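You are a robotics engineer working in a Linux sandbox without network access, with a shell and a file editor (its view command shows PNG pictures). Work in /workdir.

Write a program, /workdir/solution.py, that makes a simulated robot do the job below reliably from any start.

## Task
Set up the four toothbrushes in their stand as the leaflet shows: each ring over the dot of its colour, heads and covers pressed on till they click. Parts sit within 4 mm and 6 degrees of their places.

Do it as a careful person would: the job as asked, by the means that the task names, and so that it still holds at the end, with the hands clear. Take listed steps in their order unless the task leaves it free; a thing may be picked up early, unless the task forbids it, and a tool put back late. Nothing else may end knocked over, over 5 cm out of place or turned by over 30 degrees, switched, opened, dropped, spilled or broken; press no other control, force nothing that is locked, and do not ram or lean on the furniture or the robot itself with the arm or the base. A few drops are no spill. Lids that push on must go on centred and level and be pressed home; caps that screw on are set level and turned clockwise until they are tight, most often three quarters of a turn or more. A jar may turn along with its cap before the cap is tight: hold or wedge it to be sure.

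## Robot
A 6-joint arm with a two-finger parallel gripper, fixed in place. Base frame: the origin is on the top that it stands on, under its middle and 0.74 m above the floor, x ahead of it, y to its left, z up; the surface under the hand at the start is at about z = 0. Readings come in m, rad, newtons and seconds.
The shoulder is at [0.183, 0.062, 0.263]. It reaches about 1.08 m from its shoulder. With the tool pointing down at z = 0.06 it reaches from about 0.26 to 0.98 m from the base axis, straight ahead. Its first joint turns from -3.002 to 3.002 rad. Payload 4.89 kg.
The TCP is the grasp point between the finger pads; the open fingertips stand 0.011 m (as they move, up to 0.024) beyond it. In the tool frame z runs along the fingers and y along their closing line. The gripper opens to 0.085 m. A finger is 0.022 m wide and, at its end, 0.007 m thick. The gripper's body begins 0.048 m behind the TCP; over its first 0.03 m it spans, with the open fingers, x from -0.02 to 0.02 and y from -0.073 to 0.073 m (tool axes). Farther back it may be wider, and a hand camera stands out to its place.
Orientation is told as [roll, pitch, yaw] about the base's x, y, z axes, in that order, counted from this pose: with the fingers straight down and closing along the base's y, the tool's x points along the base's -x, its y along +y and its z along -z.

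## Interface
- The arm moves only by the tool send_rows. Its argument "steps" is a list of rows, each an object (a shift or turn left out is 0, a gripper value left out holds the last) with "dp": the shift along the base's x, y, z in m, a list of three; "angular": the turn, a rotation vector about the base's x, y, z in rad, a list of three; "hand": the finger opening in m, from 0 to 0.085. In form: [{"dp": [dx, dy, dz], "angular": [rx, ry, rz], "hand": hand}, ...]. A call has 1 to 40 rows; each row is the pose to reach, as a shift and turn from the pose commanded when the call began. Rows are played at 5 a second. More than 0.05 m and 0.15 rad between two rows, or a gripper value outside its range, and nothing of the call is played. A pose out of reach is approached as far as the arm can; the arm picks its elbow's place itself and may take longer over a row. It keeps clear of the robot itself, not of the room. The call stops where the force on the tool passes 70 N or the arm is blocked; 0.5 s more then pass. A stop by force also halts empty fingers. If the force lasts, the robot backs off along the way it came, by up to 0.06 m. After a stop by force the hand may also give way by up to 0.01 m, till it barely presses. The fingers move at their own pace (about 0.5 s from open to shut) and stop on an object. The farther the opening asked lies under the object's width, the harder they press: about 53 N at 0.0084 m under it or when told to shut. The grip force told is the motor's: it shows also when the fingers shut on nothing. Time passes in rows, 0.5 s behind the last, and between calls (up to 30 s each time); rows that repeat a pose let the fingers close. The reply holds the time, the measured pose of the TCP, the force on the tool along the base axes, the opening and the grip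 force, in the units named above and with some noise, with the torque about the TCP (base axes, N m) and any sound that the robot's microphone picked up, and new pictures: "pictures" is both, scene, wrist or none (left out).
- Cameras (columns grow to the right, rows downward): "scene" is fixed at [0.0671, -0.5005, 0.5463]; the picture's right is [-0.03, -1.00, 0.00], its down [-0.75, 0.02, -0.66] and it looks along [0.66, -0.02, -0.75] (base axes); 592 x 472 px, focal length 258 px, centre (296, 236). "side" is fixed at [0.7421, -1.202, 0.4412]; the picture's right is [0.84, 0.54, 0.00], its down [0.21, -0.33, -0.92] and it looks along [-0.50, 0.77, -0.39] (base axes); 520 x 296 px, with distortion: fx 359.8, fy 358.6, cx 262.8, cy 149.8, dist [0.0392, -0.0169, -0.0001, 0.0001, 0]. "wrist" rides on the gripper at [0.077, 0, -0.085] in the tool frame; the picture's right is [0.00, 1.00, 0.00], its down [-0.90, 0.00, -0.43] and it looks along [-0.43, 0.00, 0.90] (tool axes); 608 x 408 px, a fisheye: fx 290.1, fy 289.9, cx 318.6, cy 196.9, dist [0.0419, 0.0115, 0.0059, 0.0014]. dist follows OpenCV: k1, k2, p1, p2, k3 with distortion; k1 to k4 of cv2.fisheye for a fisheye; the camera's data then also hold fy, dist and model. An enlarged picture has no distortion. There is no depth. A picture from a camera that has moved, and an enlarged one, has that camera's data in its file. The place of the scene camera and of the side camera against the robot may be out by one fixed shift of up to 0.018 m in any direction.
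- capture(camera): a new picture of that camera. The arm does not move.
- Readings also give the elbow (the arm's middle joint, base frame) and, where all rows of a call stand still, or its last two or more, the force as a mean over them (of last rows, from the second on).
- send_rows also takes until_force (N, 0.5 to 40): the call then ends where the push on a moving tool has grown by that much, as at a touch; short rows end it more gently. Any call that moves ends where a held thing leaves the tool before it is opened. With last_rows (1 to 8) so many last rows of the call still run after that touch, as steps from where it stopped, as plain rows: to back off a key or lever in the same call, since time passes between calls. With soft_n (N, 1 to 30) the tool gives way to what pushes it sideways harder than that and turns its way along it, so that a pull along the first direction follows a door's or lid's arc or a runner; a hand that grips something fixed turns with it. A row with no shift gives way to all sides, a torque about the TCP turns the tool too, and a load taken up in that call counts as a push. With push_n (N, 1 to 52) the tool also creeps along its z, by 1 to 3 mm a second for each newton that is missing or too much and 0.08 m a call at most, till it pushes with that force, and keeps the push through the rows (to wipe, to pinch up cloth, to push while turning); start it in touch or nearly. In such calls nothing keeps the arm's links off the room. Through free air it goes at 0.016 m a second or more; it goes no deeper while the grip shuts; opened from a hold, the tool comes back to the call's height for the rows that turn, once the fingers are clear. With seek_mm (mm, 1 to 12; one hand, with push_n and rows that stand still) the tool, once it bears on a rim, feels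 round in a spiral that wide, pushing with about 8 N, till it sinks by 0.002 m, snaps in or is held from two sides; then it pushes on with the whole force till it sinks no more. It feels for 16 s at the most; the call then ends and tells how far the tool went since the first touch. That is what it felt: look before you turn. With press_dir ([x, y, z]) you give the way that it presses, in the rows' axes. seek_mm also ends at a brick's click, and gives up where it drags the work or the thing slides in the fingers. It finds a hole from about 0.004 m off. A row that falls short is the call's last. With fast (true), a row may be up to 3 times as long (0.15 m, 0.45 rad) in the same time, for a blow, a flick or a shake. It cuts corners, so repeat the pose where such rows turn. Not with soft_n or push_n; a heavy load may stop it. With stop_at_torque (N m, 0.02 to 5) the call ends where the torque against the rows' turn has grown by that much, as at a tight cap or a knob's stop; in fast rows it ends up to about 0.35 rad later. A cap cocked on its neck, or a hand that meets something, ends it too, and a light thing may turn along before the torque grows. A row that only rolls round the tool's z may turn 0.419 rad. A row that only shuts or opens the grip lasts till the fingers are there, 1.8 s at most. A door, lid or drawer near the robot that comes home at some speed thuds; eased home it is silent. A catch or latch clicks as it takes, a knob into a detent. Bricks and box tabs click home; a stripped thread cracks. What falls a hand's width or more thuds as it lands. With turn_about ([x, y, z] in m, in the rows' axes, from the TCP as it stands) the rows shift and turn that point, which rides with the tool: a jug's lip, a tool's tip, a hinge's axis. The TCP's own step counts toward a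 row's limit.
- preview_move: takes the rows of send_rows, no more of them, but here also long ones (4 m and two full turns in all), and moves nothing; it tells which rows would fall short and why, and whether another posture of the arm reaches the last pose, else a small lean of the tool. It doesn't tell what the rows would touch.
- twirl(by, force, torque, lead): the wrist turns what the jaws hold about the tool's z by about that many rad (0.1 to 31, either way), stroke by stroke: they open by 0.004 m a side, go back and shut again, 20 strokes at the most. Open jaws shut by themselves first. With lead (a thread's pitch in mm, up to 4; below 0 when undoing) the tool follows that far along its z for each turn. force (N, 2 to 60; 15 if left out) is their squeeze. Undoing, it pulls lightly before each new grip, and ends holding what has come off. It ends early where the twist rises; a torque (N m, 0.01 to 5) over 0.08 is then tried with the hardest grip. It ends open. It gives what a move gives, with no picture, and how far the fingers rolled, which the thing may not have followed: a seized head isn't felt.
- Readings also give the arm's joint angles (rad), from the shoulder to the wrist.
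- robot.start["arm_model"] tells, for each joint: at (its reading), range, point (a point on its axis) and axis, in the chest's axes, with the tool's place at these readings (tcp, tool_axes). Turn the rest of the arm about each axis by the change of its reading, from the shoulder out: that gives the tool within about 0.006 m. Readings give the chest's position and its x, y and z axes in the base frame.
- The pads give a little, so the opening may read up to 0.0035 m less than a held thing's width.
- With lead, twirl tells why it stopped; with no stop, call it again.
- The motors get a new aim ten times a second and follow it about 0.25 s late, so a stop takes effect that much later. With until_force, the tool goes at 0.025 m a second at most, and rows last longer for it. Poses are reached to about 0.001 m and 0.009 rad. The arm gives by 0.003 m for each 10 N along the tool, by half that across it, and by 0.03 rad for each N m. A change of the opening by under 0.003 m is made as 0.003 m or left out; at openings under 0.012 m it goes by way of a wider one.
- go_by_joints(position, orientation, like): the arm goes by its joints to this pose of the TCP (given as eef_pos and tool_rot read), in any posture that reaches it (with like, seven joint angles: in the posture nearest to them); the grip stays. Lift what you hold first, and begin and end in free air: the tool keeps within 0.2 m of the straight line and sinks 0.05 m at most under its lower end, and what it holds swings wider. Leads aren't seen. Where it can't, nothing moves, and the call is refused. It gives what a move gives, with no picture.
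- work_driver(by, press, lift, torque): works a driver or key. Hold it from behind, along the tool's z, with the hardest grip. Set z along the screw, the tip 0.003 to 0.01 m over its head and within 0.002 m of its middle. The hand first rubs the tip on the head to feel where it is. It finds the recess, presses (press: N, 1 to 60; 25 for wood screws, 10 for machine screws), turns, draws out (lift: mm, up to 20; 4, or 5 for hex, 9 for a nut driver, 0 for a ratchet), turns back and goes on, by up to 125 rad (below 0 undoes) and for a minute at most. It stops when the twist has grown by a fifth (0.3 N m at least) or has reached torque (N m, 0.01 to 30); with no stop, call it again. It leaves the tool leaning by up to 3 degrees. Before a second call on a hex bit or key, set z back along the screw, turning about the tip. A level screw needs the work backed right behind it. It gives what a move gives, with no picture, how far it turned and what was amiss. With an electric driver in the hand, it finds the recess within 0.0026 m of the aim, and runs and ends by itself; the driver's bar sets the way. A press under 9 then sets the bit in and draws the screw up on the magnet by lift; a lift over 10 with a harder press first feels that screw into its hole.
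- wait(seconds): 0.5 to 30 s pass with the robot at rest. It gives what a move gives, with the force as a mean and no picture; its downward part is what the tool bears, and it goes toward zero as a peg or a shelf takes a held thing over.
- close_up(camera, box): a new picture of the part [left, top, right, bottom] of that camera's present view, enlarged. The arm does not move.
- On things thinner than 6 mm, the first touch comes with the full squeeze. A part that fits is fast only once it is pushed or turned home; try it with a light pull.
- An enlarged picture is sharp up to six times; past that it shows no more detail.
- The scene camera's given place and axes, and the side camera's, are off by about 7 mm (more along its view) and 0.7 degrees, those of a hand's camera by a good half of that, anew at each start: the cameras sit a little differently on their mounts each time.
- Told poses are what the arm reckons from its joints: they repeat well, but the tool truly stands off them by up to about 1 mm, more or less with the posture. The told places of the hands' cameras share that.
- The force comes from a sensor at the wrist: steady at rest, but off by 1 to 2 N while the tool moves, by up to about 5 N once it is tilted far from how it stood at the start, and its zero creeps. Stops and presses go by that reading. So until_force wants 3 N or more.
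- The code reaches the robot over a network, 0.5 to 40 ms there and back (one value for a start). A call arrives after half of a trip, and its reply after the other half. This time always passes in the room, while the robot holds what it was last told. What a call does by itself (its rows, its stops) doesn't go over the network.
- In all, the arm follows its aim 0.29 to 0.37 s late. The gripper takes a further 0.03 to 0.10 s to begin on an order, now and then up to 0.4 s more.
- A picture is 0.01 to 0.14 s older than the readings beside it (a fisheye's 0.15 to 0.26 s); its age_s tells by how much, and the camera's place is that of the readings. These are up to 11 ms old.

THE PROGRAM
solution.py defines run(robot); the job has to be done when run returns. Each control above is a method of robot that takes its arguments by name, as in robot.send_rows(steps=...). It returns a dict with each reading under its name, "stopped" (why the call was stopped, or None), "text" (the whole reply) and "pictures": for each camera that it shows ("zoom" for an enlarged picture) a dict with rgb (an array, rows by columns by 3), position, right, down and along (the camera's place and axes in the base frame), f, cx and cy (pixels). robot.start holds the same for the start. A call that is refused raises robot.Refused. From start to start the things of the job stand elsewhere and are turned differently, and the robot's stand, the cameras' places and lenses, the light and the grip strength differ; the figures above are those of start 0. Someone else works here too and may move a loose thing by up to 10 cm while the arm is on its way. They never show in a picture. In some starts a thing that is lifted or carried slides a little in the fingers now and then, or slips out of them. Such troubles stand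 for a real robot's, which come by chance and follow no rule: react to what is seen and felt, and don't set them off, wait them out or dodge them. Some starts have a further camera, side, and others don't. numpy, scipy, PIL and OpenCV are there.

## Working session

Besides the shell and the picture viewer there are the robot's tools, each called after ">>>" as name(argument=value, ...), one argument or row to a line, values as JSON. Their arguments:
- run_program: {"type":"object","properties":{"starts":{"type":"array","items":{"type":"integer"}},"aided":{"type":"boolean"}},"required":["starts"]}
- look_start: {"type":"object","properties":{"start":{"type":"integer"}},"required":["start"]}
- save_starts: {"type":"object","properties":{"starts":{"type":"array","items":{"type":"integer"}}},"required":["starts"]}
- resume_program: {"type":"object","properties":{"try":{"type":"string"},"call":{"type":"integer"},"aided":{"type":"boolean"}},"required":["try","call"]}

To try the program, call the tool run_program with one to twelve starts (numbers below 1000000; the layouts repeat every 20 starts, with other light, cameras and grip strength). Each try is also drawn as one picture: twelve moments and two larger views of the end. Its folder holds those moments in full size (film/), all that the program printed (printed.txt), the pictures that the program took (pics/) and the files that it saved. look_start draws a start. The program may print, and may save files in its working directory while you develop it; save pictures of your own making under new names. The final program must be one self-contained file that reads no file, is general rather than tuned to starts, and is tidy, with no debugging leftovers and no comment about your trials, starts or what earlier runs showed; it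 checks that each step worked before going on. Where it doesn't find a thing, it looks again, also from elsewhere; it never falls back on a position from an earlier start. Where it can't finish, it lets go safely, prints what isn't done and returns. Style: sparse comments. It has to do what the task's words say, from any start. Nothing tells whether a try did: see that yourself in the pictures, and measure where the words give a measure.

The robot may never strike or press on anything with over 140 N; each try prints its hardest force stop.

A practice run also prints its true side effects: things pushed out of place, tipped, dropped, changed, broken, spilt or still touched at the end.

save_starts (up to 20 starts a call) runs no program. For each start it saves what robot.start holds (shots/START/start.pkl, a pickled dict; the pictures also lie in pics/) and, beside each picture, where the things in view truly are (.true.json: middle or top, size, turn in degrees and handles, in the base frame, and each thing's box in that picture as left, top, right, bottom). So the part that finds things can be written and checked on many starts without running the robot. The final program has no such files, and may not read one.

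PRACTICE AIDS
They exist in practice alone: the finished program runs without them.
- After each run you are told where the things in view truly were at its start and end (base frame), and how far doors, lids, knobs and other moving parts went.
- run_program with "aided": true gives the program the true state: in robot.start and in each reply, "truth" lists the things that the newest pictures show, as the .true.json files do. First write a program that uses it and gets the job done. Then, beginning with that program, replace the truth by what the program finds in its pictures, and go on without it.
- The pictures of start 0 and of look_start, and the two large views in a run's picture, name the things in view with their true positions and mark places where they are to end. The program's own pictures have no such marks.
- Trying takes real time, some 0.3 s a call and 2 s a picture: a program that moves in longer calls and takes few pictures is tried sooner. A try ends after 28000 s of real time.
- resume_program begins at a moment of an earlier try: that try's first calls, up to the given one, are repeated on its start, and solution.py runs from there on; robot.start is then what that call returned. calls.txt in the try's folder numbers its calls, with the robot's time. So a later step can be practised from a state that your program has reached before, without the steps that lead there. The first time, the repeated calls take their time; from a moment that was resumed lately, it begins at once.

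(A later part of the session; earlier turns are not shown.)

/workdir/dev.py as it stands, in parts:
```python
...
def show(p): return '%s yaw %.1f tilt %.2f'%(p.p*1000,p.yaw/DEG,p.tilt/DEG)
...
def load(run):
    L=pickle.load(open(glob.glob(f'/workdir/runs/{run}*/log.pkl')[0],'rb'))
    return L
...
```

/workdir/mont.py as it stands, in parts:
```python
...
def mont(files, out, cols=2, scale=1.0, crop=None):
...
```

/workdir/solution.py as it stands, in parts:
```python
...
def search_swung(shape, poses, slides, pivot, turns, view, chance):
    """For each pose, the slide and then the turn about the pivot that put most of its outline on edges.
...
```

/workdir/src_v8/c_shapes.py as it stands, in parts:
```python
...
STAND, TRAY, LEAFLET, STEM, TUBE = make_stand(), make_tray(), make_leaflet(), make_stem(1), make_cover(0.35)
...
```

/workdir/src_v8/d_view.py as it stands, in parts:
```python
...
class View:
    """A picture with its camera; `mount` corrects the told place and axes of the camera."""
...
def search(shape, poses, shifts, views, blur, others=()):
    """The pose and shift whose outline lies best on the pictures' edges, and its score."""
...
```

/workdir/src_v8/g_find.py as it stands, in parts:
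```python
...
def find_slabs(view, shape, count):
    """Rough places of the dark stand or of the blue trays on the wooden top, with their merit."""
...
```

View /workdir/v/b.png

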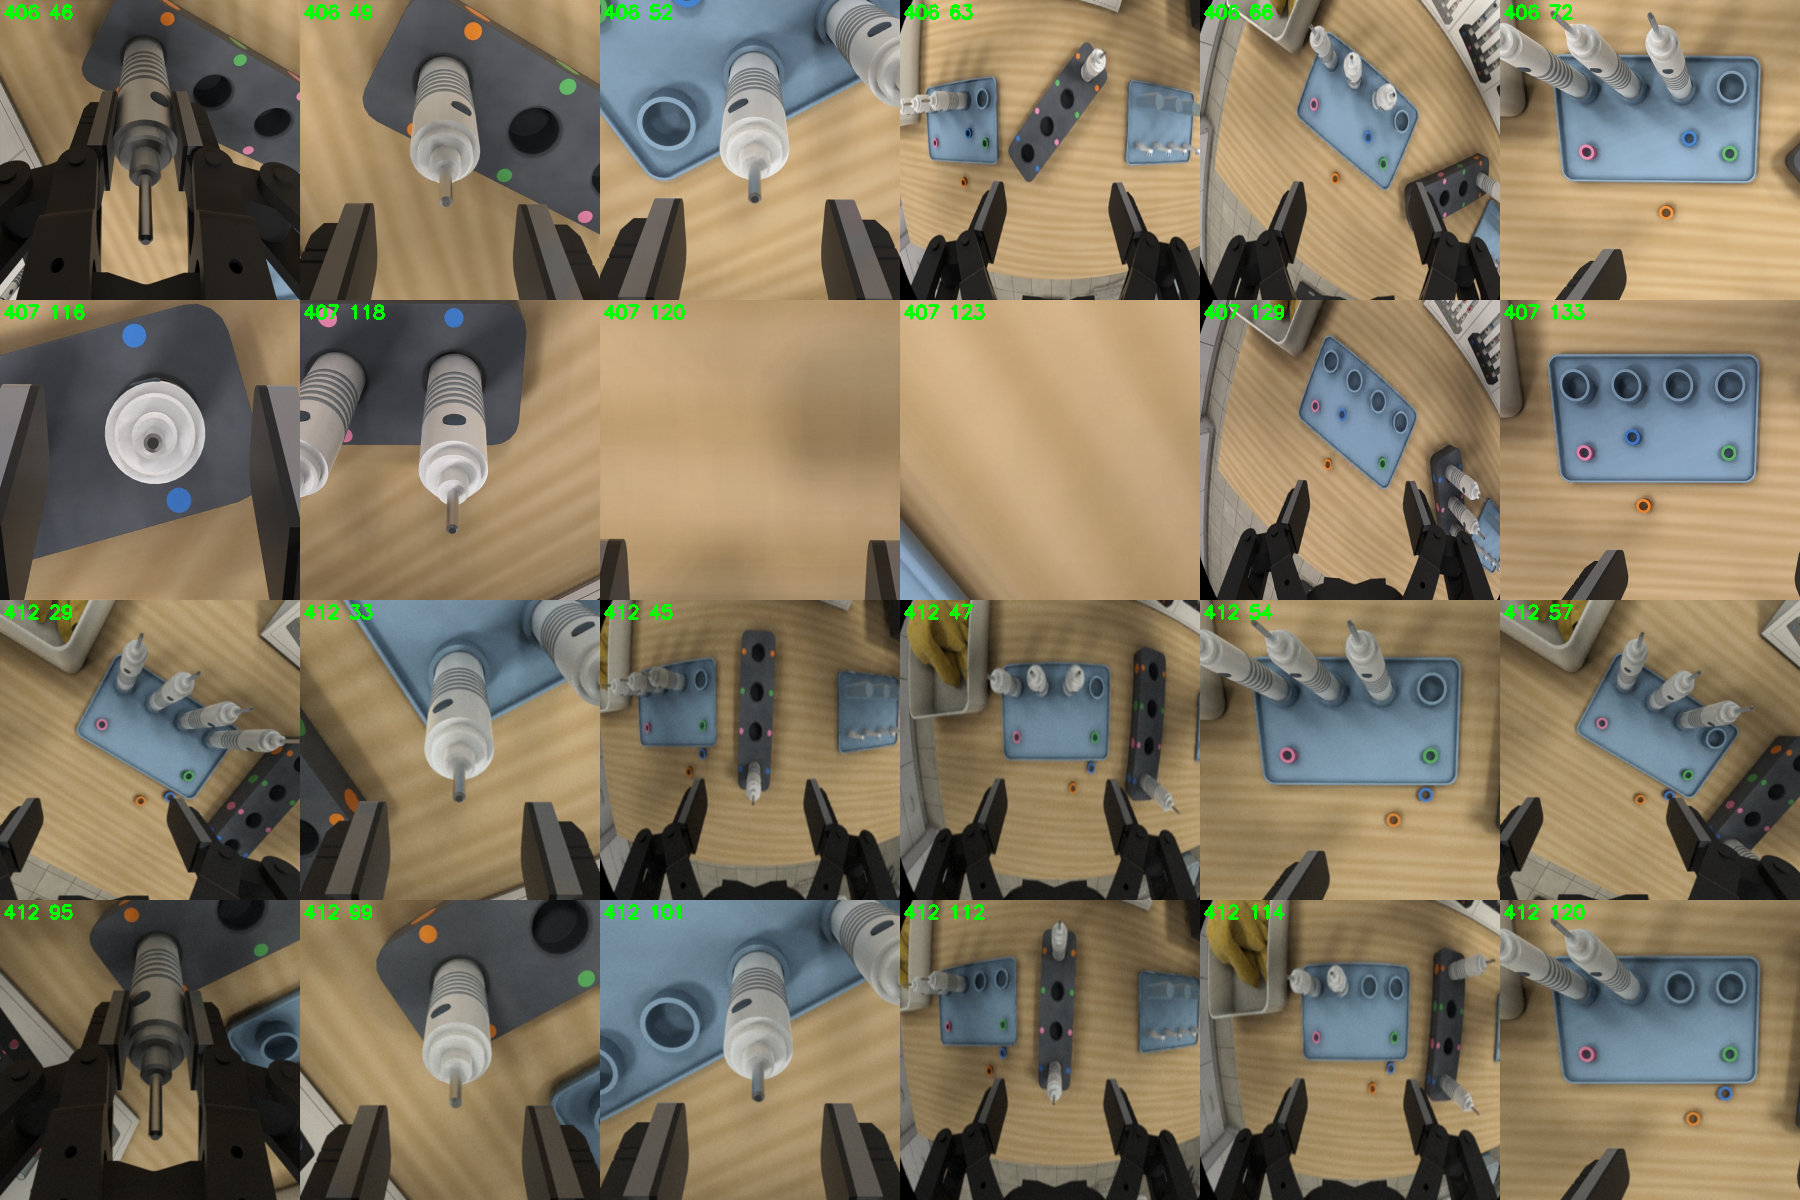

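View /workdir/v/a.png

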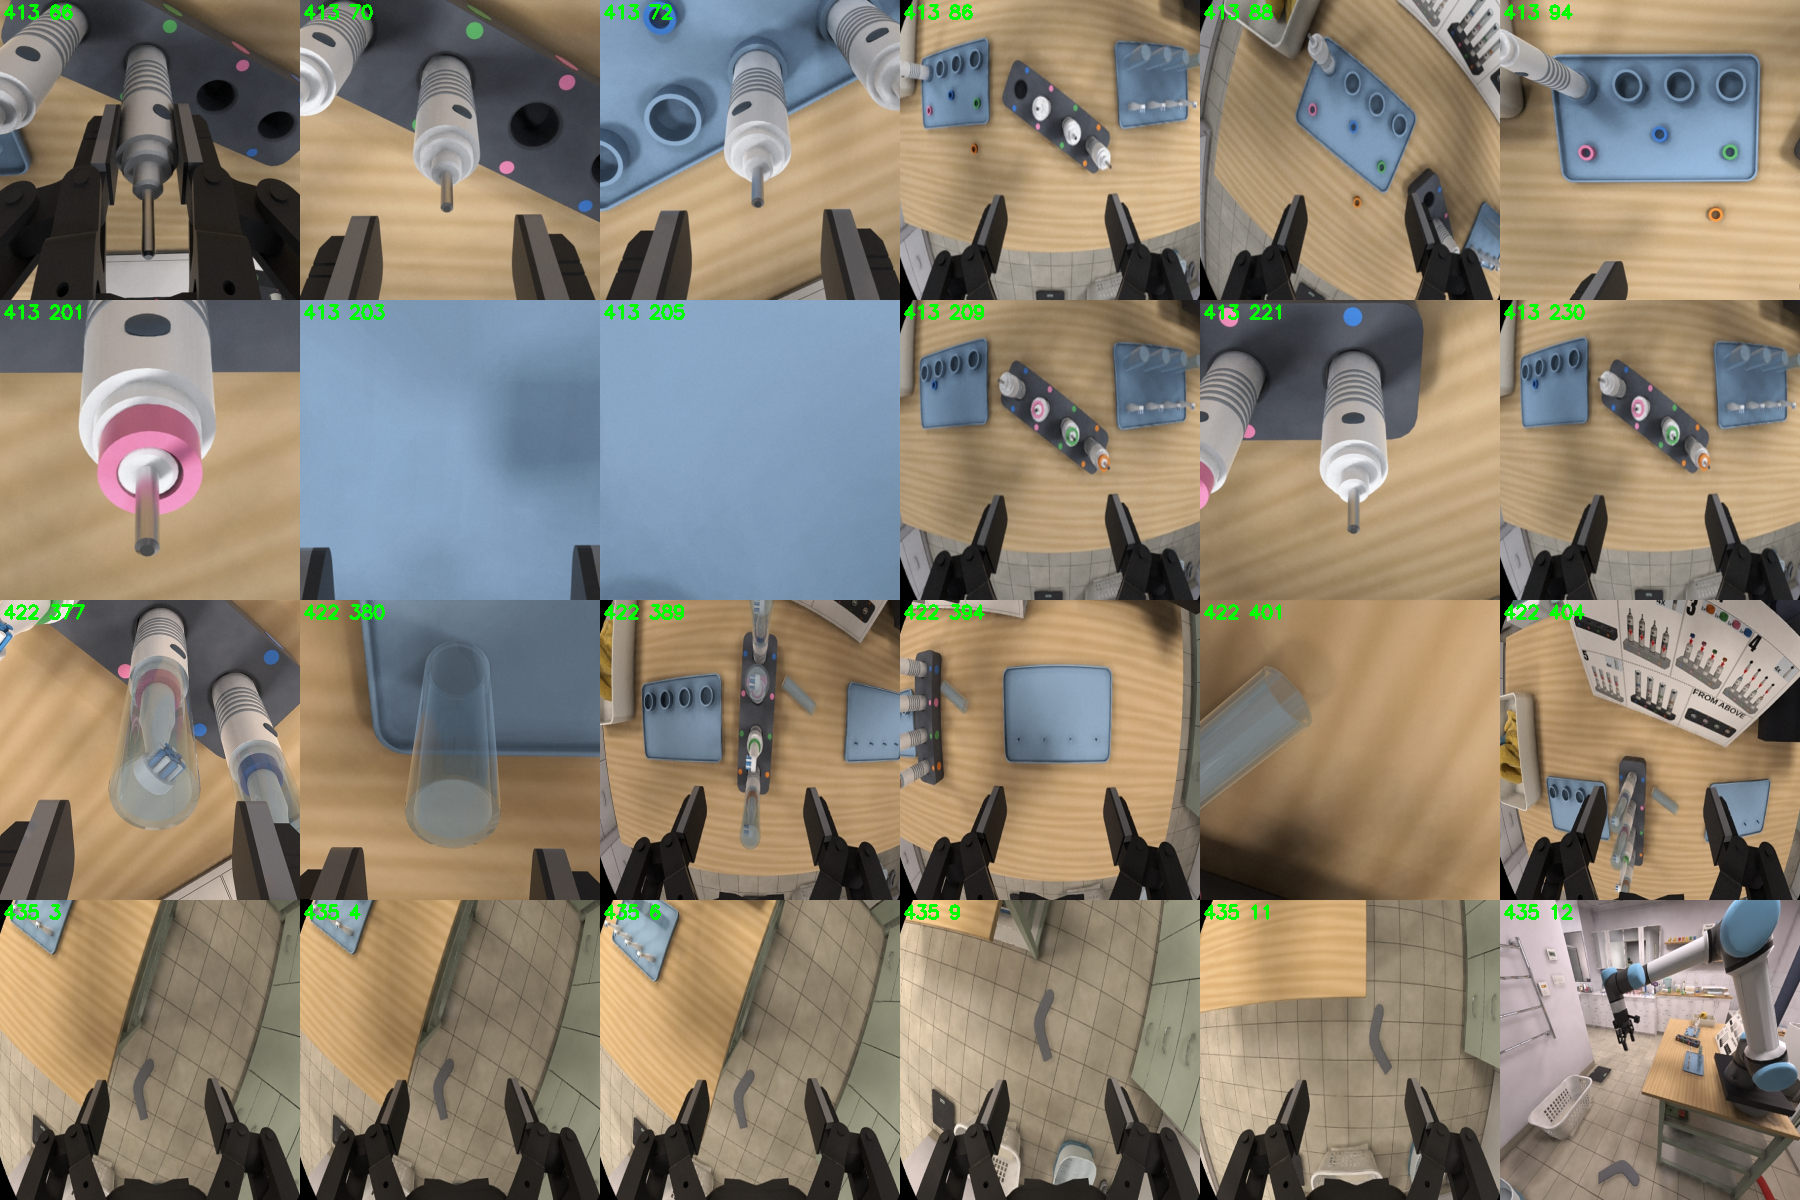

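```bash
cd /workdir; sed -n 1,63p src/g_find.py; grep -n "def survey" -B2 -A75 src/h_job.py; cat gs.py; ls shots | wc -l; head -30 runs/064_start435/calls.txt | tr '\n' ';'
```

```text
# ---------------------------------------------------------------- finding things

def top_view(view, middle, reach, step):
    """The picture laid onto the level plane through `middle`: places, colours and which are in sight."""
    ticks = np.arange(-reach, reach, step)
    places = middle + ticks[None, :, None] * X + ticks[:, None, None] * Y
    pixels = view.project(places)
    ahead = (places - view.pose.p) @ view.pose.R[:, 2] > 0
    return places, sample(view.rgb, pixels).astype(np.float32), view.inside(pixels) & ahead


def peaks_of(score, spacing, count):
    score, found = score.copy(), []
    for _ in range(count):
        at = np.unravel_index(score.argmax(), score.shape)
        found.append(at)
        cv2.circle(score, (int(at[1]), int(at[0])), int(spacing), -1e9, -1)
    return found


def find_slabs(view, shape, count):
    """Rough places of the dark stand or of the blue trays on the wooden top, with their merit."""
    step, along = 5 * MM, view.pose.R[:, 2]
    middle = (view.pose.p + unit(along * (1, 1, 0) + 1e-9) * 0.3) * (1, 1, 0) + Z * shape.length * 0.7
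    places, rgb, seen = top_view(view, middle, 0.8, step)
    blueness = (rgb[..., 2] - rgb[..., 0]) / (rgb[..., 2] + rgb[..., 0] + 20)
    light = rgb.sum(-1) / 3
    wood = seen & (blueness < -0.12) & (light > 50)
    if wood.sum() < 500:
        return []
    if shape is STAND:
        half, own = STAND_HALF, (light < 0.72 * np.median(light[wood])) & (np.abs(blueness) < 0.15) & (light > 12)
    else:
        half, own = TRAY_HALF, (blueness > 0.04) & (light > 0.4 * np.median(light[wood]))
    own, wood = (own & seen).astype(np.float32), wood.astype(np.float32)
    ticks = np.arange(-36, 37) * step
    patch = ticks[None, :, None] * X + ticks[:, None, None] * Y
    yaws, scores = np.arange(-90, 90, 4) * DEG, []
    for yaw in yaws:
        way = Block(upright((0, 0, 0), yaw), half, 14 * MM, 0).beside(patch)
        inner, rim = ((mask / mask.sum()).astype(np.float32) for mask in (way < 0, (way > 0) & (way < 0.03)))
        scores.append(cv2.filter2D(own, -1, inner) * cv2.filter2D(1 + wood - own, -1, rim) / 2)
    best, which = np.max(scores, 0), np.argmax(scores, 0)
    return [(best[at], upright(places[at] * (1, 1, 0), yaws[which[at]])) for at in peaks_of(best, 0.12 / step, count)]


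def fit_level(shape, guess, view, reach, swing, others=(), step=2 * MM):
    """Fits the stand or a tray near the guess. Returns the pose and the share that fits."""
    poses = [guess.spun(a) for a in lattice(swing, step / 0.08, [(1,)])[:, 0]]
    pose, _ = search(shape, poses, lattice(reach, step), [view], 0.6 * step, others)
    return refine(shape, pose, [view], (0.02, 0.02, 1e-4, 1e-4, 1e-4, 0.1), others=others)


def fit_dots(guess, view, reach, swing):
    """Fits the stand's dots freely, as a camera that sits wrongly would show them."""
    ray = unit(guess.p - view.pose.p)
    poses = [guess.spun(a).shifted(ray * depth) for a in lattice(swing, 1.5 * DEG, [(1,)])[:, 0]
             for depth in np.arange(-24, 25, 8) * MM]
    pose, _ = search(STAND, poses, lattice(reach, 2 * MM), [view], 1.2 * MM)
    return refine(STAND, pose, [view], (0.02, 0.02, 0.02, 0.05, 0.05, 0.1))

323-            yield from (pose for merit, pose in found if merit > 0.45 and self.arm.within_reach(pose.p))
324-
325:    def survey(self):
326-        scene = View(self.robot.start['pictures']['scene'])
327-        for tries_left in (2, 1, 0):
328-            self.fence([pose for _, pose in find_slabs(scene, TRAY, 2)], self.robot.start['eef_pos'])
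329-            try:
330-                self.find_stand()
331-                self.calibrate()
332-                self.furnish(*self.find_trays())
333-                return self.find_rings()
334-            except Trouble:
335-                self.go_up()
336-                if not tries_left:
337-                    raise
338-
339-    def find_stand(self):
340-        for guess in self.guesses(STAND):
341-            view = self.overview(guess.at(STAND.length), self.arm.easy_yaw(guess.p))
342-            starts = [guess] + [pose for _, pose in find_slabs(view, STAND, 1)]
343-            pose, share = best_fit(fit_dots(start, view, 0.024, 6 * DEG) for start in starts)
344-            pose, dots = read_dots(pose, view)
345-            if share > 0.45 and dots:
346-                self.stand, self.dots = upright(pose.p * (1, 1, 0), pose.yaw), dots
347-                return
348-        raise Trouble('the stand was not found')
349-
350-    def calibrate(self):
351-        """Looks at the stand's dots from several sides to learn how the wrist camera really sits."""
352-        arm, sightings = self.arm, []
353-        middle = arm.easy_yaw(self.stand.p)
354-        for off, lean, distance in ((0, 0, 0.2), (100, 5, 0.24), (50, 40, 0.26), (-50, -15, 0.29), (-110, 20, 0.26)):
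355-            self.look_at(self.stand.at(STAND.length), distance, middle + off * DEG, lean * DEG)
356-            view = arm.picture(self.stand(DOTS.reshape(-1, 3) * (1.5, 1.25, 1)))
357-            pose, share = fit_dots(self.stand, view, 0.02, 3 * DEG)
358-            if share < 0.5:
359-                raise Trouble('the stand did not stay in place')
360-            sightings.append((view, view.project(pose(DOTS.reshape(-1, 3)))))
361-            arm.mount, self.stand = calibrate(sightings, self.stand)
362-
363-    def fit_slab(self, shape, guess, view):
364-        """The stand or a tray at or near the guess, or None."""
365-        starts = [pose.spun(np.pi * (np.cos(pose.yaw - guess.yaw) < 0)).shifted(Z * guess.p[2])
366-                  for _, pose in find_slabs(view, shape, 2) if np.linalg.norm(pose.p - guess.p) < 0.14]
367-        pose, share = best_fit(fit_level(shape, start, view, 0.02, 4.5 * DEG) for start in [guess] + starts)
368-        return pose if share > 0.25 else None
369-
370-    def find_trays(self):
371-        found = {}
372-        for guess in self.guesses(TRAY):
373-            if any(np.linalg.norm(guess.p - tray.p) < 0.12 for tray in found.values()):
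374-                continue
375-            tray = self.fit_slab(TRAY, guess, self.overview(guess.p))
376-            if not tray:
377-                continue
378-            view = self.arm.picture(tray(np.vstack(TRAY.lines)))
379-            tray, _ = fit_level(TRAY, tray, view, 0.003, 1.2 * DEG, step=0.5 * MM)
380-            name, tray = read_tray(tray, view)
381-            found[name] = tray
382-            if len(found) == 2:
383-                return found['handle'], found['head']
384-        raise Trouble('the two trays were not found')
385-
386-    def find_leaflet(self):
387-        """Draws the fence back to the leaflet itself, since what rolls may end at its foot."""
388-        pose = upright(self.centre - 0.22 * X)
389-        view = self.overview(pose.at(0.1))
390-        for reach, swing, step in ((0.14, 24 * DEG, 4 * MM), (0.008, 3 * DEG, MM)):
391-            pose, share = fit_level(LEAFLET, pose, view, reach, swing, step=step)
392-        if share > 0.5:
393-            self.fixtures[:1] = [Block(pose @ upright(-0.45 * X), (0.3, 0.7), 0.01, 0.295),
394-                                 Block(pose @ BOARD @ upright(-0.07 * X), (0.07, 0.212), MM, 0.275)]
395-
396-    def review(self):
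397-        """Looks whether the stand, a tray or a loose ring has been moved."""
398-        poses = []
399-        for shape, old in zip((STAND, TRAY, TRAY), (self.stand, *self.trays)):
400-            new = self.fit_slab(shape, old, self.overview(old.at(shape.length)))
from plan import *
from multiprocessing import Pool
def one(n):
    j=job_of(n); v=View(j.robot.start['pictures']['scene'])
    s=find_slabs(v,STAND,1); t=find_slabs(v,TRAY,2)
    e=lambda p,q:(np.linalg.norm((p.p-q.p)[:2])*1000,abs(wrap(2*(p.yaw-q.yaw))/2)/DEG)
    out=[e(s[0][1],j.stand)+(s[0][0],)] if s else [(999,0,0)]
    for tr in j.trays: out.append(min([e(p,tr)+(m,) for m,p in t] or [(999,0,0)]))
    return n,np.array(out)
if __name__=='__main__':
    ns=sorted(int(f.split('/')[-2]) for f in glob.glob('/workdir/shots/*/start.pkl'))
    with Pool(2) as p: R=p.map(one,ns)
    A=np.array([r[1] for r in R]); print('median',np.median(A,0).ravel(),'\nmax',A.max(0).ravel(),'\nmin merit',A[:,:,2].min(0))
    for n,o in R:
        if o[:,0].max()>35 or o[:,1].max()>9: print(n,o.ravel())
104
1 6.3 s send_rows;2 6.3 s capture;3 8.1 s capture;4 10.2 s send_rows;5 10.2 s capture;6 15.0 s send_rows;7 15.0 s capture;8 18.8 s send_rows;9 18.8 s capture;10 20.1 s capture;11 20.1 s capture;12 25.9 s send_rows;13 25.9 s capture;14 29.5 s send_rows;15 29.5 s close_up;16 34.0 s send_rows;17 34.0 s close_up;18 38.1 s send_rows;19 38.2 s close_up;20 44.1 s send_rows;21 44.2 s close_up;22 48.6 s send_rows;23 48.6 s close_up;24 54.6 s send_rows;25 56.6 s send_rows;26 56.6 s capture;27 57.3 s close_up;28 57.7 s capture;29 58.1 s capture;30 58.2 s capture;
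```

>>> save_starts(
  starts=[435],
)

```text
shots/435: start.pkl, pics/000_scene.true.json, pics/000_wrist.true.json, pics/000_side.true.json
```

```bash
cd /workdir; sed -n 298,324p src/h_job.py; grep -n "def fence" -A16 src/h_job.py; cat > /tmp/q.py <<'E'
from dev import *
s=pickle.load(open('shots/435/start.pkl','rb')); print(s['eef_pos']); ims=[]
for c,p in s['pictures'].items():
    v=View(p); print(c,[(round(float(m),2),show(q)) for m,q in find_slabs(v,STAND,3)],'\n   ',[(round(float(m),2),show(q)) for m,q in find_slabs(v,TRAY,2)])
    ims.append(cv2.resize(v.rgb[...,::-1],(592,472)))
mont(ims,'v/a.png',3)
E
PYTHONPATH=. python3 /tmp/q.py
```

```text
        hull, blocks = self.hull(), self.blocks()
        for off, tip, back in sorted(choices, key=lambda c: abs(c[0]) + 3 * abs(c[1]) + 20 * c[2]):
            axes = tool_axes(yaw + off, lean + tip)
            eye = Pose((0, 0, 0), axes) @ self.arm.eye_in_tool
            goal = Pose(point - (distance + back) * eye.R @ unit(np.array([0, -0.15, 1])) - eye.p, axes)
            if clearance(goal(hull), blocks) > 0.015 and self.arm.reaches(goal):
                return self.travel(goal)
        raise Trouble('the arm could not look there')

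    def overview(self, point, yaw=0.0, enlarged=None):
        """A picture from over the place or, where the arm cannot get there, from where it is."""
        with suppress(Trouble):
            self.look_at(point, 0.32, yaw)
        return self.arm.picture(enlarged)

    def fixed_views(self):
        return [View(self.robot.capture(camera=name)['pictures'][name])
                for name in ('scene', 'side') if name in self.robot.start['pictures']]

    def guesses(self, shape):
        """Rough places of the stand or the trays: first from the start's picture, then from new ones."""
        for _, pose in find_slabs(View(self.robot.start['pictures']['scene']), shape, 1 if shape is STAND else 2):
            yield pose
        for views in (lambda: [self.arm.picture()], self.fixed_views):
            found = sorted((slab for view in views() for slab in find_slabs(view, shape, 3)), key=lambda s: -s[0])
            yield from (pose for merit, pose in found if merit > 0.45 and self.arm.within_reach(pose.p))

150:    def fence(self, trays, otherwise):
151-        """Until their contents are known, trays count as tall. The leaflet stands behind them."""
152-        places = np.array([tray.p for tray in trays] or [otherwise])
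153-        back = places[:, 0].min() - TRAY_HALF[0] - 0.13
154-        self.fixtures = [Block(upright((back - 0.3, places[:, 1].mean(), 0)), (0.3, 0.7), 0.01, 0.295)]
155-        self.fixtures += [Block(tray, TRAY_HALF + 0.02, 0.01, 0.155) for tray in trays]
156-
157-    def furnish(self, handles, heads):
158-        """Notes the two trays, the parts in their slots, and the tub at the end of the row."""
159-        self.trays = [handles, heads]
160-        self.fence(self.trays, handles.p)
161-        outward = np.sign(handles.inverse()(heads.p)[1]) * -Y
162-        self.fixtures[1:] = [Block(handles @ upright(outward * 0.29 - X * 0.1), (0.16, 0.13), 0.01, 0.1)]
163-        self.parts = [Part(name, tray @ upright(slot)) for name, tray, row in
164-                      (('handle', handles, BACK_ROW), ('head', heads, FRONT_ROW), ('cover', heads, BACK_ROW))
165-                      for slot in row]
166-        for colour in self.dots:Traceback (most recent call last):
  File "/tmp/q.py", line 1, in <module>
    from dev import *
  File "/workdir/dev.py", line 2, in <module>
    from mont import mont
  File "/workdir/mont.py", line 1, in <module>
    import cv2, numpy as np, sys
ModuleNotFoundError: No module named 'cv2'
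```

View /workdir/v/a.png

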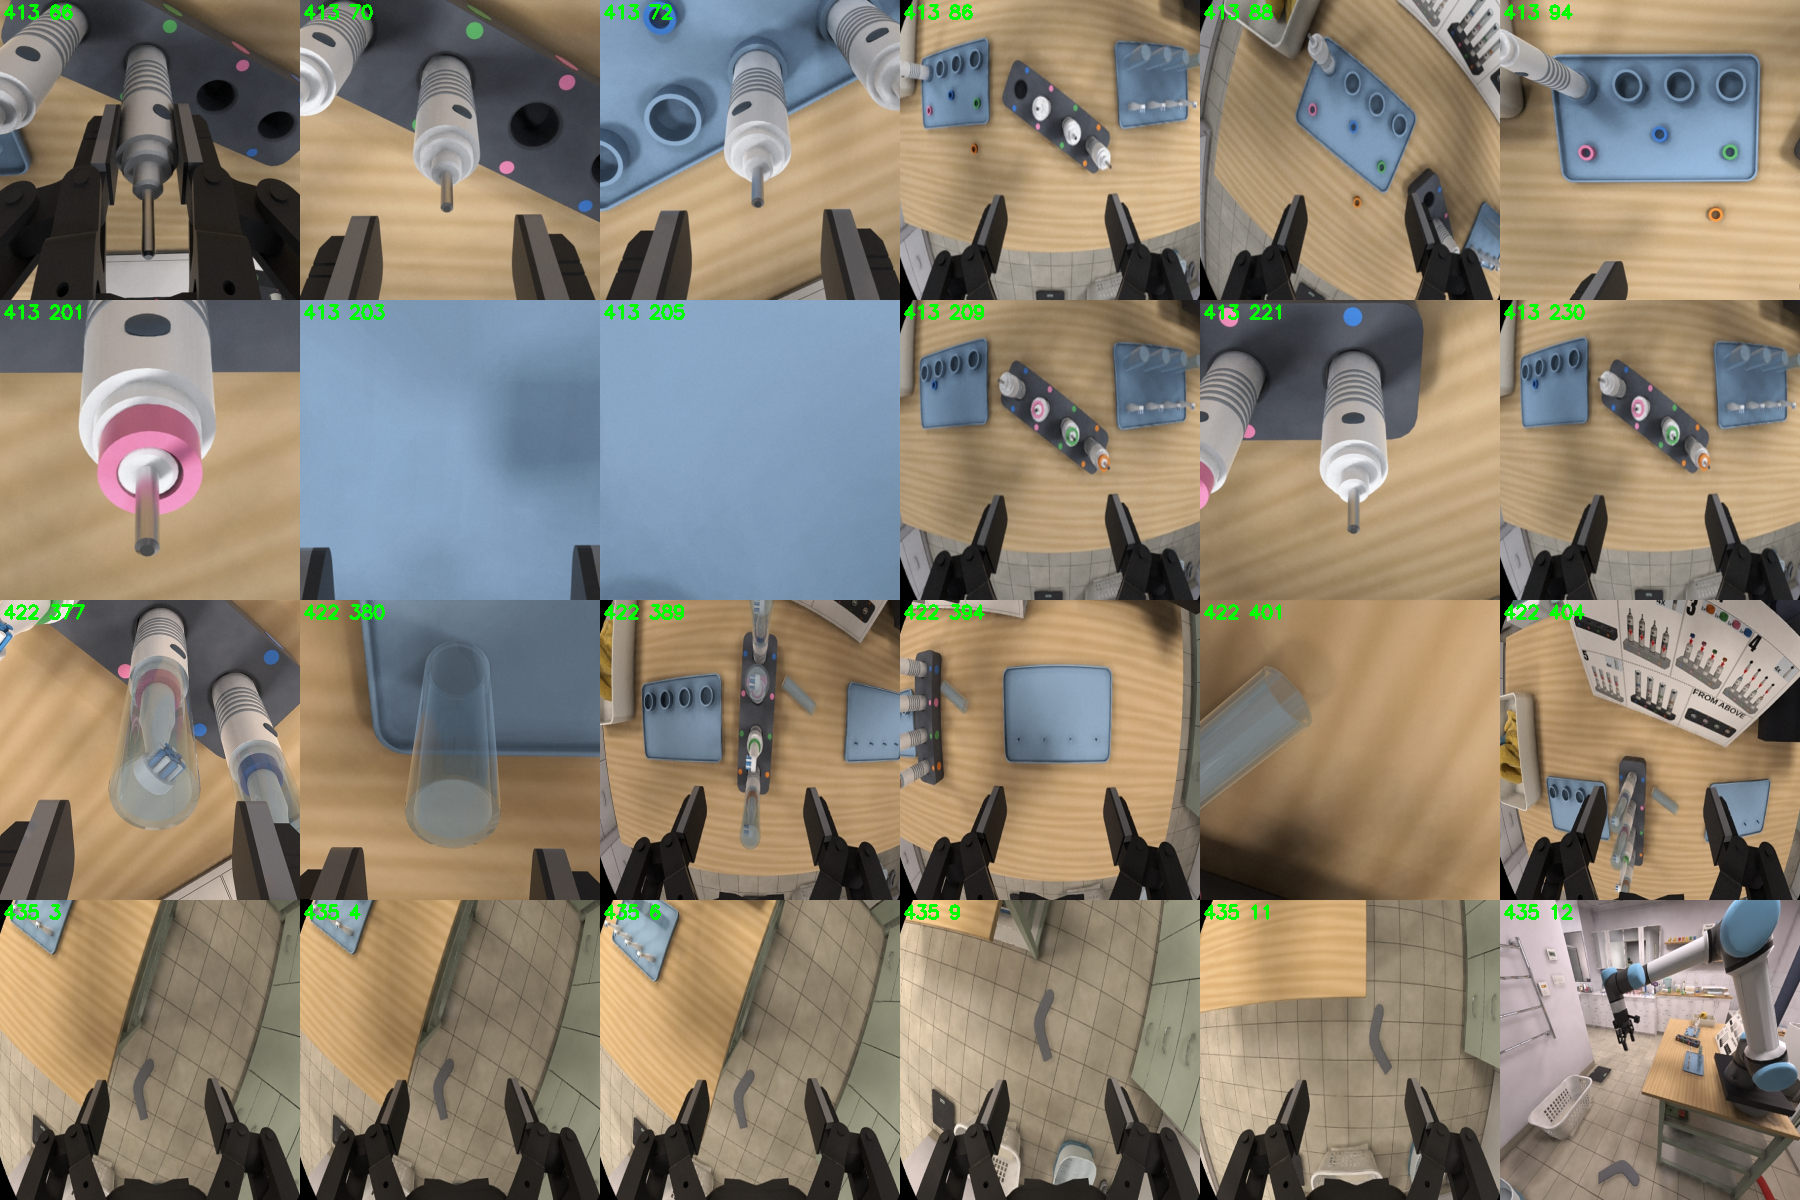

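```bash
cd /workdir && cp /tmp/q.py q435.py && python3 q435.py; python3 -c "
import json; print([ (t['name'],t.get('middle') or t.get('centre')) for t in (lambda d: d if isinstance(d,list) else d.get('things',d))(json.load(open('shots/435/pics/000_scene.true.json')))][:2])"; grep -c "search_swung(part.shape" solution.py; grep -n "\[:8\]\|np.full(count" solution.py
```

```text
[0.1818, -0.4547, 0.3408]
scene [(0.46, '[359.95 221.61   0.  ] yaw -90.0 tilt 0.00'), (0.46, '[119.95 216.61   0.  ] yaw -90.0 tilt 0.00'), (0.45, '[24.95 61.61  0.  ] yaw 62.0 tilt 0.00')] 
    [(0.79, '[ 279.95 -223.39    0.  ] yaw -6.0 tilt 0.00'), (0.37, '[ 289.95 -103.39    0.  ] yaw -6.0 tilt 0.00')]
wrist [(0.91, '[ 355.1  -504.56    0.  ] yaw 70.0 tilt 0.00'), (0.57, '[ 490.1  -194.56    0.  ] yaw -50.0 tilt 0.00'), (0.55, '[120.1  -59.56   0.  ] yaw 2.0 tilt 0.00')] 
    [(0.84, '[ 285.1  -209.56    0.  ] yaw -6.0 tilt 0.00'), (0.5, '[ 290.1  -759.56    0.  ] yaw -10.0 tilt 0.00')]
side [(0.62, '[ 329.1  -478.42    0.  ] yaw 70.0 tilt 0.00'), (0.58, '[ 684.1  -198.42    0.  ] yaw -14.0 tilt 0.00'), (0.54, '[ 829.1  -193.42    0.  ] yaw 2.0 tilt 0.00')] 
    [(0.66, '[ 274.1  -763.42    0.  ] yaw -14.0 tilt 0.00'), (0.61, '[ 269.1  -188.42    0.  ] yaw -2.0 tilt 0.00')]
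[('toothbrush stand', [0.345, -0.506, 0.018]), ('toothbrush handle', [0.228, -0.841, 0.078])]
1
355:            weights.append(np.full(count, 1.5))
1513:                                view, part.kind.least_fit)[:8]
```

View /workdir/v/a.png

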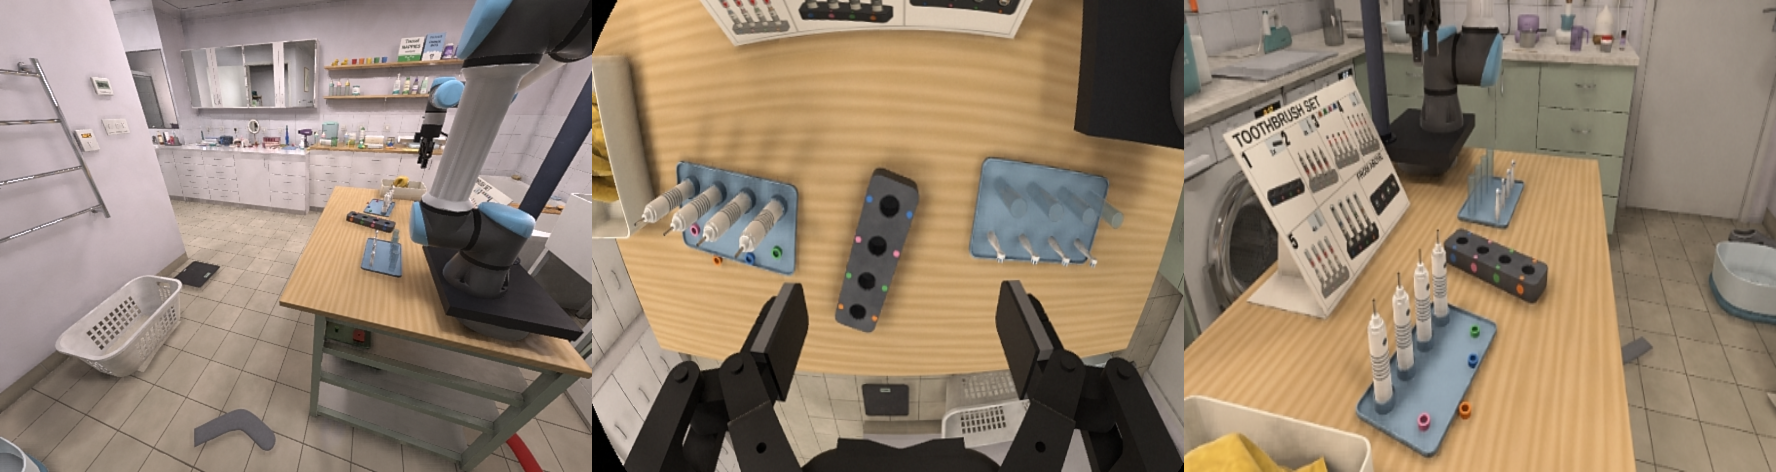

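```bash
cd /workdir && cat > cams.py <<'E'
import glob,json,numpy as np,re
D={}
for f in glob.glob('runs/*/pics/000_scene.json')+glob.glob('shots/*/pics/000_scene.json'):
    n=int(re.search(r'(\d+)/pics',f)[1]); j=json.load(open(f)); D[n]=np.r_[j['position'],j['along'],j['f']]
A=np.array(list(D.values())); np.set_printoptions(precision=2,suppress=True,linewidth=160)
print(len(D),np.quantile(A,[0.02,.5,.98],axis=0))
m=np.median(A,0)
for n in sorted(D):
    if np.linalg.norm(D[n][:3]-m[:3])>0.3 or D[n][3:6]@m[3:6]<0.85: print(n,D[n])
E
python3 cams.py; cat plan.py | head -30
```

```text
240 [[  0.05  -0.65   0.54  -0.51  -0.16  -0.99 198.4 ]
 [  0.07  -0.64   0.7    0.35   0.1   -0.88 250.05]
 [  0.4   -0.5    0.71   0.77   0.34  -0.63 302.1 ]]
1 [  0.39  -0.65   0.7   -0.5    0.15  -0.85 256.6 ]
2 [  0.39  -0.5    0.7   -0.44  -0.01  -0.9  251.8 ]
4 [  0.4   -0.65   0.7   -0.05   0.18  -0.98 260.9 ]
5 [  0.07  -0.5    0.55   0.72  -0.1   -0.69 273.7 ]
7 [  0.22  -0.64   0.7   -0.14   0.2   -0.97 215.4 ]
12 [  0.4   -0.65   0.7   -0.15   0.12  -0.98 265.3 ]
13 [  0.4   -0.65   0.7   -0.07   0.17  -0.98 267.2 ]
14 [  0.07  -0.65   0.71   0.76   0.04  -0.65 247.7 ]
15 [  0.21  -0.65   0.7   -0.36   0.01  -0.93 199.5 ]
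17 [  0.07  -0.5    0.55   0.74  -0.03  -0.67 256.8 ]
20 [  0.22  -0.5    0.7   -0.12  -0.06  -0.99 296.9 ]
24 [  0.39  -0.65   0.7   -0.3    0.07  -0.95 212.9 ]
32 [  0.22  -0.65   0.7   -0.12   0.13  -0.98 228.4 ]
34 [  0.39  -0.5    0.7   -0.52  -0.18  -0.84 198.4 ]
35 [  0.21  -0.65   0.7   -0.3    0.08  -0.95 221.5 ]
40 [  0.39  -0.65   0.7   -0.27   0.14  -0.95 301.9 ]
41 [  0.38  -0.5    0.55  -0.62  -0.06  -0.78 220.5 ]
46 [  0.39  -0.65   0.7   -0.39   0.12  -0.91 260.2 ]
55 [  0.4   -0.64   0.7   -0.02   0.24  -0.97 256.5 ]
58 [  0.39  -0.65   0.7   -0.4    0.04  -0.92 232.8 ]
59 [  0.39  -0.64   0.7   -0.23   0.27  -0.93 235.  ]
60 [  0.4   -0.65   0.7   -0.18   0.19  -0.97 280.1 ]
103 [  0.39  -0.64   0.7   -0.37   0.2   -0.91 237.7 ]
107 [  0.39  -0.65   0.7   -0.34   0.04  -0.94 242.3 ]
108 [  0.07  -0.5    0.55   0.78   0.07  -0.62 262.9 ]
113 [  0.39  -0.65   0.7   -0.34  -0.05  -0.94 250.  ]
117 [  0.39  -0.65   0.7   -0.34   0.1   -0.94 252.7 ]
118 [  0.39  -0.5    0.54  -0.45   0.07  -0.89 218.  ]
119 [  0.39  -0.64   0.7   -0.44   0.3   -0.85 198.4 ]
121 [  0.39  -0.65   0.54  -0.44   0.14  -0.89 268.2 ]
122 [  0.22  -0.64   0.7   -0.11   0.2   -0.97 226.8 ]
123 [  0.4   -0.64   0.7   -0.05   0.31  -0.95 225.4 ]
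124 [  0.39  -0.5    0.7   -0.22  -0.18  -0.96 248.4 ]
125 [  0.07  -0.5    0.55   0.75  -0.08  -0.66 270.3 ]
126 [  0.21  -0.5    0.7   -0.26  -0.15  -0.96 198.4 ]
131 [  0.4   -0.5    0.7   -0.14  -0.06  -0.99 292.1 ]
133 [  0.39  -0.5    0.7   -0.39  -0.15  -0.91 271.4 ]
134 [  0.22  -0.5    0.7   -0.1   -0.01  -0.99 242.1 ]
140 [  0.4   -0.64   0.7   -0.04   0.25  -0.97 212.3 ]
143 [  0.07  -0.5    0.55   0.8    0.07  -0.6  221.6 ]
144 [  0.21  -0.65   0.7   -0.21   0.03  -0.98 245.6 ]
145 [  0.07  -0.5    0.55   0.8   -0.16  -0.57 214.8 ]
148 [  0.22  -0.65   0.7   -0.09  -0.01  -1.   198.4 ]
149 [  0.07  -0.5    0.55   0.76  -0.02  -0.64 243.6 ]
153 [  0.39  -0.65   0.54  -0.43   0.13  -0.9  277.5 ]
161 [  0.4   -0.64   0.7   -0.15   0.31  -0.94 229.3 ]
162 [  0.4   -0.64   0.7   -0.01   0.28  -0.96 217.  ]
165 [  0.07  -0.5    0.55   0.74  -0.06  -0.67 253.6 ]
166 [  0.39  -0.65   0.7   -0.44  -0.02  -0.9  232.4 ]
167 [  0.07  -0.5    0.55   0.76  -0.1   -0.64 242.1 ]
168 [  0.39  -0.65   0.7   -0.5    0.16  -0.85 200.4 ]
169 [  0.07  -0.5    0.55   0.81  -0.07  -0.58 224.8 ]
174 [  0.39  -0.65   0.54  -0.35   0.17  -0.92 215.5 ]
178 [  0.21  -0.5    0.7   -0.3   -0.07  -0.95 210.7 ]
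201 [  0.39  -0.65   0.54  -0.56   0.12  -0.82 231.2 ]
203 [  0.07  -0.5    0.55   0.77   0.03  -0.63 263.  ]
205 [  0.39  -0.5    0.7   -0.4    0.03  -0.92 260.8 ]
211 [  0.07  -0.5    0.55   0.77  -0.01  -0.64 222.2 ]
216 [  0.39  -0.5    0.54  -0.48  -0.1   -0.87 241.  ]
218 [  0.39  -0.5    0.7   -0.37   0.13  -0.92 235.7 ]
231 [  0.39  -0.65   0.7   -0.24   0.12  -0.96 266.4 ]
253 [  0.39  -0.65   0.7   -0.42   0.19  -0.89 269.8 ]
255 [  0.39  -0.5    0.7   -0.43  -0.03  -0.9  272.3 ]
256 [  0.05  -0.65   0.7   -0.13   0.13  -0.98 198.4 ]
260 [  0.39  -0.64   0.7   -0.23   0.19  -0.95 297.8 ]
261 [  0.39  -0.5    0.54  -0.51  -0.1   -0.85 270.  ]
265 [  0.39  -0.65   0.7   -0.32   0.09  -0.94 282.8 ]
275 [  0.21  -0.5    0.7   -0.24  -0.07  -0.97 243.9 ]
286 [  0.39  -0.65   0.7   -0.22   0.11  -0.97 303.8 ]
287 [  0.39  -0.5    0.7   -0.22   0.02  -0.98 257.4 ]
295 [  0.22  -0.5    0.7   -0.15  -0.02  -0.99 294.6 ]
296 [  0.39  -0.64   0.7   -0.3    0.34  -0.89 207.2 ]
301 [  0.4   -0.64   0.7   -0.01   0.26  -0.97 199.1 ]
306 [  0.39  -0.65   0.7   -0.27   0.12  -0.96 280.2 ]
308 [  0.4   -0.64   0.7   -0.18   0.26  -0.95 268.5 ]
309 [  0.07  -0.5    0.55   0.77  -0.05  -0.64 222.1 ]
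311 [  0.22  -0.65   0.7   -0.17   0.    -0.99 278.2 ]
314 [  0.4   -0.64   0.7   -0.19   0.24  -0.95 269.5 ]
315 [  0.39  -0.65   0.7   -0.39   0.12  -0.91 221.6 ]
335 [  0.39  -0.5    0.7   -0.47  -0.11  -0.87 225.1 ]
366 [  0.39  -0.65   0.7   -0.34   0.14  -0.93 219.1 ]
400 [  0.39  -0.65   0.7   -0.34   0.14  -0.93 227.8 ]
401 [  0.39  -0.64   0.54  -0.33   0.32  -0.89 223.6 ]
408 [  0.4   -0.65   0.7   -0.19   0.09  -0.98 294.2 ]
410 [  0.39  -0.5    0.7   -0.3    0.1   -0.95 239.  ]
413 [  0.39  -0.64   0.71  -0.57   0.21  -0.8  198.4 ]
417 [  0.39  -0.5    0.7   -0.46   0.02  -0.89 267.3 ]
418 [  0.39  -0.65   0.7   -0.24   0.1   -0.97 229.5 ]
435 [  0.41   0.63   0.55   0.25  -0.83  -0.5  220.5 ]
from dev import *
import json,sys,time
class Fake:
    def __init__(s,n): s.start=pickle.load(open(f'/workdir/shots/{n}/start.pkl','rb'))
    def preview_move(s,steps): return {'text':'ok'}
def job_of(n):
    j=Job(Fake(n)); T={}
    for cam in ('scene','wrist','side'):
        try:
            for t in json.load(open(f'/workdir/shots/{n}/pics/000_{cam}.true.json'))['things']: T[(t['name'],*t['centre'])]=t
        except FileNotFoundError: pass
    T=list(T.values()); get=lambda k:[t for t in T if k in t['name']]
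    st=get('stand')[0]; j.stand=upright(np.array(st['centre'])*(1,1,0),(st['yaw']-90)*DEG)
    j.dots={c:tint(np.array(v)) for c,v in COLOURS.items()}
    trays=[]
    for k,x in (('handle',0.038),('head',-0.038)):
        f=upright(np.mean([t['centre'] for t in get(k)],0)*(1,1,0),(get(k)[0]['yaw']-90)*DEG); trays.append(f.shifted(f.R[:,0]*x))
    j.furnish(*trays)
    for r in j.parts[-4:]:
        p=np.array(get(r.colour)[0]['centre']); r.pose,r.lost=upright([*p[:2],j.floor(p)],j.trays[0].yaw),False
    return j
if __name__=='__main__':
  for n in map(int,sys.argv[1:]) if sys.argv[1:] else range(20):
    j=job_of(n); out=[]
    for name in KINDS:
        for place,colour in enumerate(j.dots):
            free=[p for p in j.parts if p.name==name and p.place is None and p.colour in (None,colour)]
            part=min(free,key=lambda p:np.linalg.norm(p.pose.p-j.stand.p)); goal=j.home(part,place)
            try:
                g=j.plan_grip(part,goal); a=tool_angles(g.R)/DEG
```

>>> save_starts(
  starts=[1000,1001,1002,1003,1004,1005,1006,1007,1008,1009,1010,1011,1012,1013,1014,1015,1016,1017,1018,1019],
)

```text
shots/1000: start.pkl, pics/000_scene.true.json, pics/000_wrist.true.json, pics/000_side.true.json
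shots/1001: start.pkl, pics/000_scene.true.json, pics/000_wrist.true.json, pics/000_side.true.json
shots/1002: start.pkl, pics/000_scene.true.json, pics/000_wrist.true.json, pics/000_side.true.json
shots/1003: start.pkl, pics/000_scene.true.json, pics/000_wrist.true.json, pics/000_side.true.json
shots/1004: start.pkl, pics/000_scene.true.json, pics/000_wrist.true.json, pics/000_side.true.json
shots/1005: start.pkl, pics/000_scene.true.json, pics/000_wrist.true.json, pics/000_side.true.json
shots/1006: start.pkl, pics/000_scene.true.json, pics/000_wrist.true.json, pics/000_side.true.json
shots/1007: start.pkl, pics/000_scene.true.json, pics/000_wrist.true.json, pics/000_side.true.json
shots/1008: start.pkl, pics/000_scene.true.json, pics/000_wrist.true.json, pics/000_side.true.json
shots/1009: start.pkl, pics/000_scene.true.json, pics/000_wrist.true.json, pics/000_side.true.json
shots/1010: start.pkl, pics/000_scene.true.json, pics/000_wrist.true.json, pics/000_side.true.json
shots/1011: start.pkl, pics/000_scene.true.json, pics/000_wrist.true.json, pics/000_side.true.json
shots/1012: start.pkl, pics/000_scene.true.json, pics/000_wrist.true.json, pics/000_side.true.json
shots/1013: start.pkl, pics/000_scene.true.json, pics/000_wrist.true.json, pics/000_side.true.json
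shots/1014: start.pkl, pics/000_scene.true.json, pics/000_wrist.true.json, pics/000_side.true.json
shots/1015: start.pkl, pics/000_scene.true.json, pics/000_wrist.true.json, pics/000_side.true.json
shots/1016: start.pkl, pics/000_scene.true.json, pics/000_wrist.true.json, pics/000_side.true.json
shots/1017: start.pkl, pics/000_scene.true.json, pics/000_wrist.true.json, pics/000_side.true.json
shots/1018: start.pkl, pics/000_scene.true.json, pics/000_wrist.true.json, pics/000_side.true.json
shots/1019: start.pkl, pics/000_scene.true.json, pics/000_wrist.true.json, pics/000_side.true.json
```

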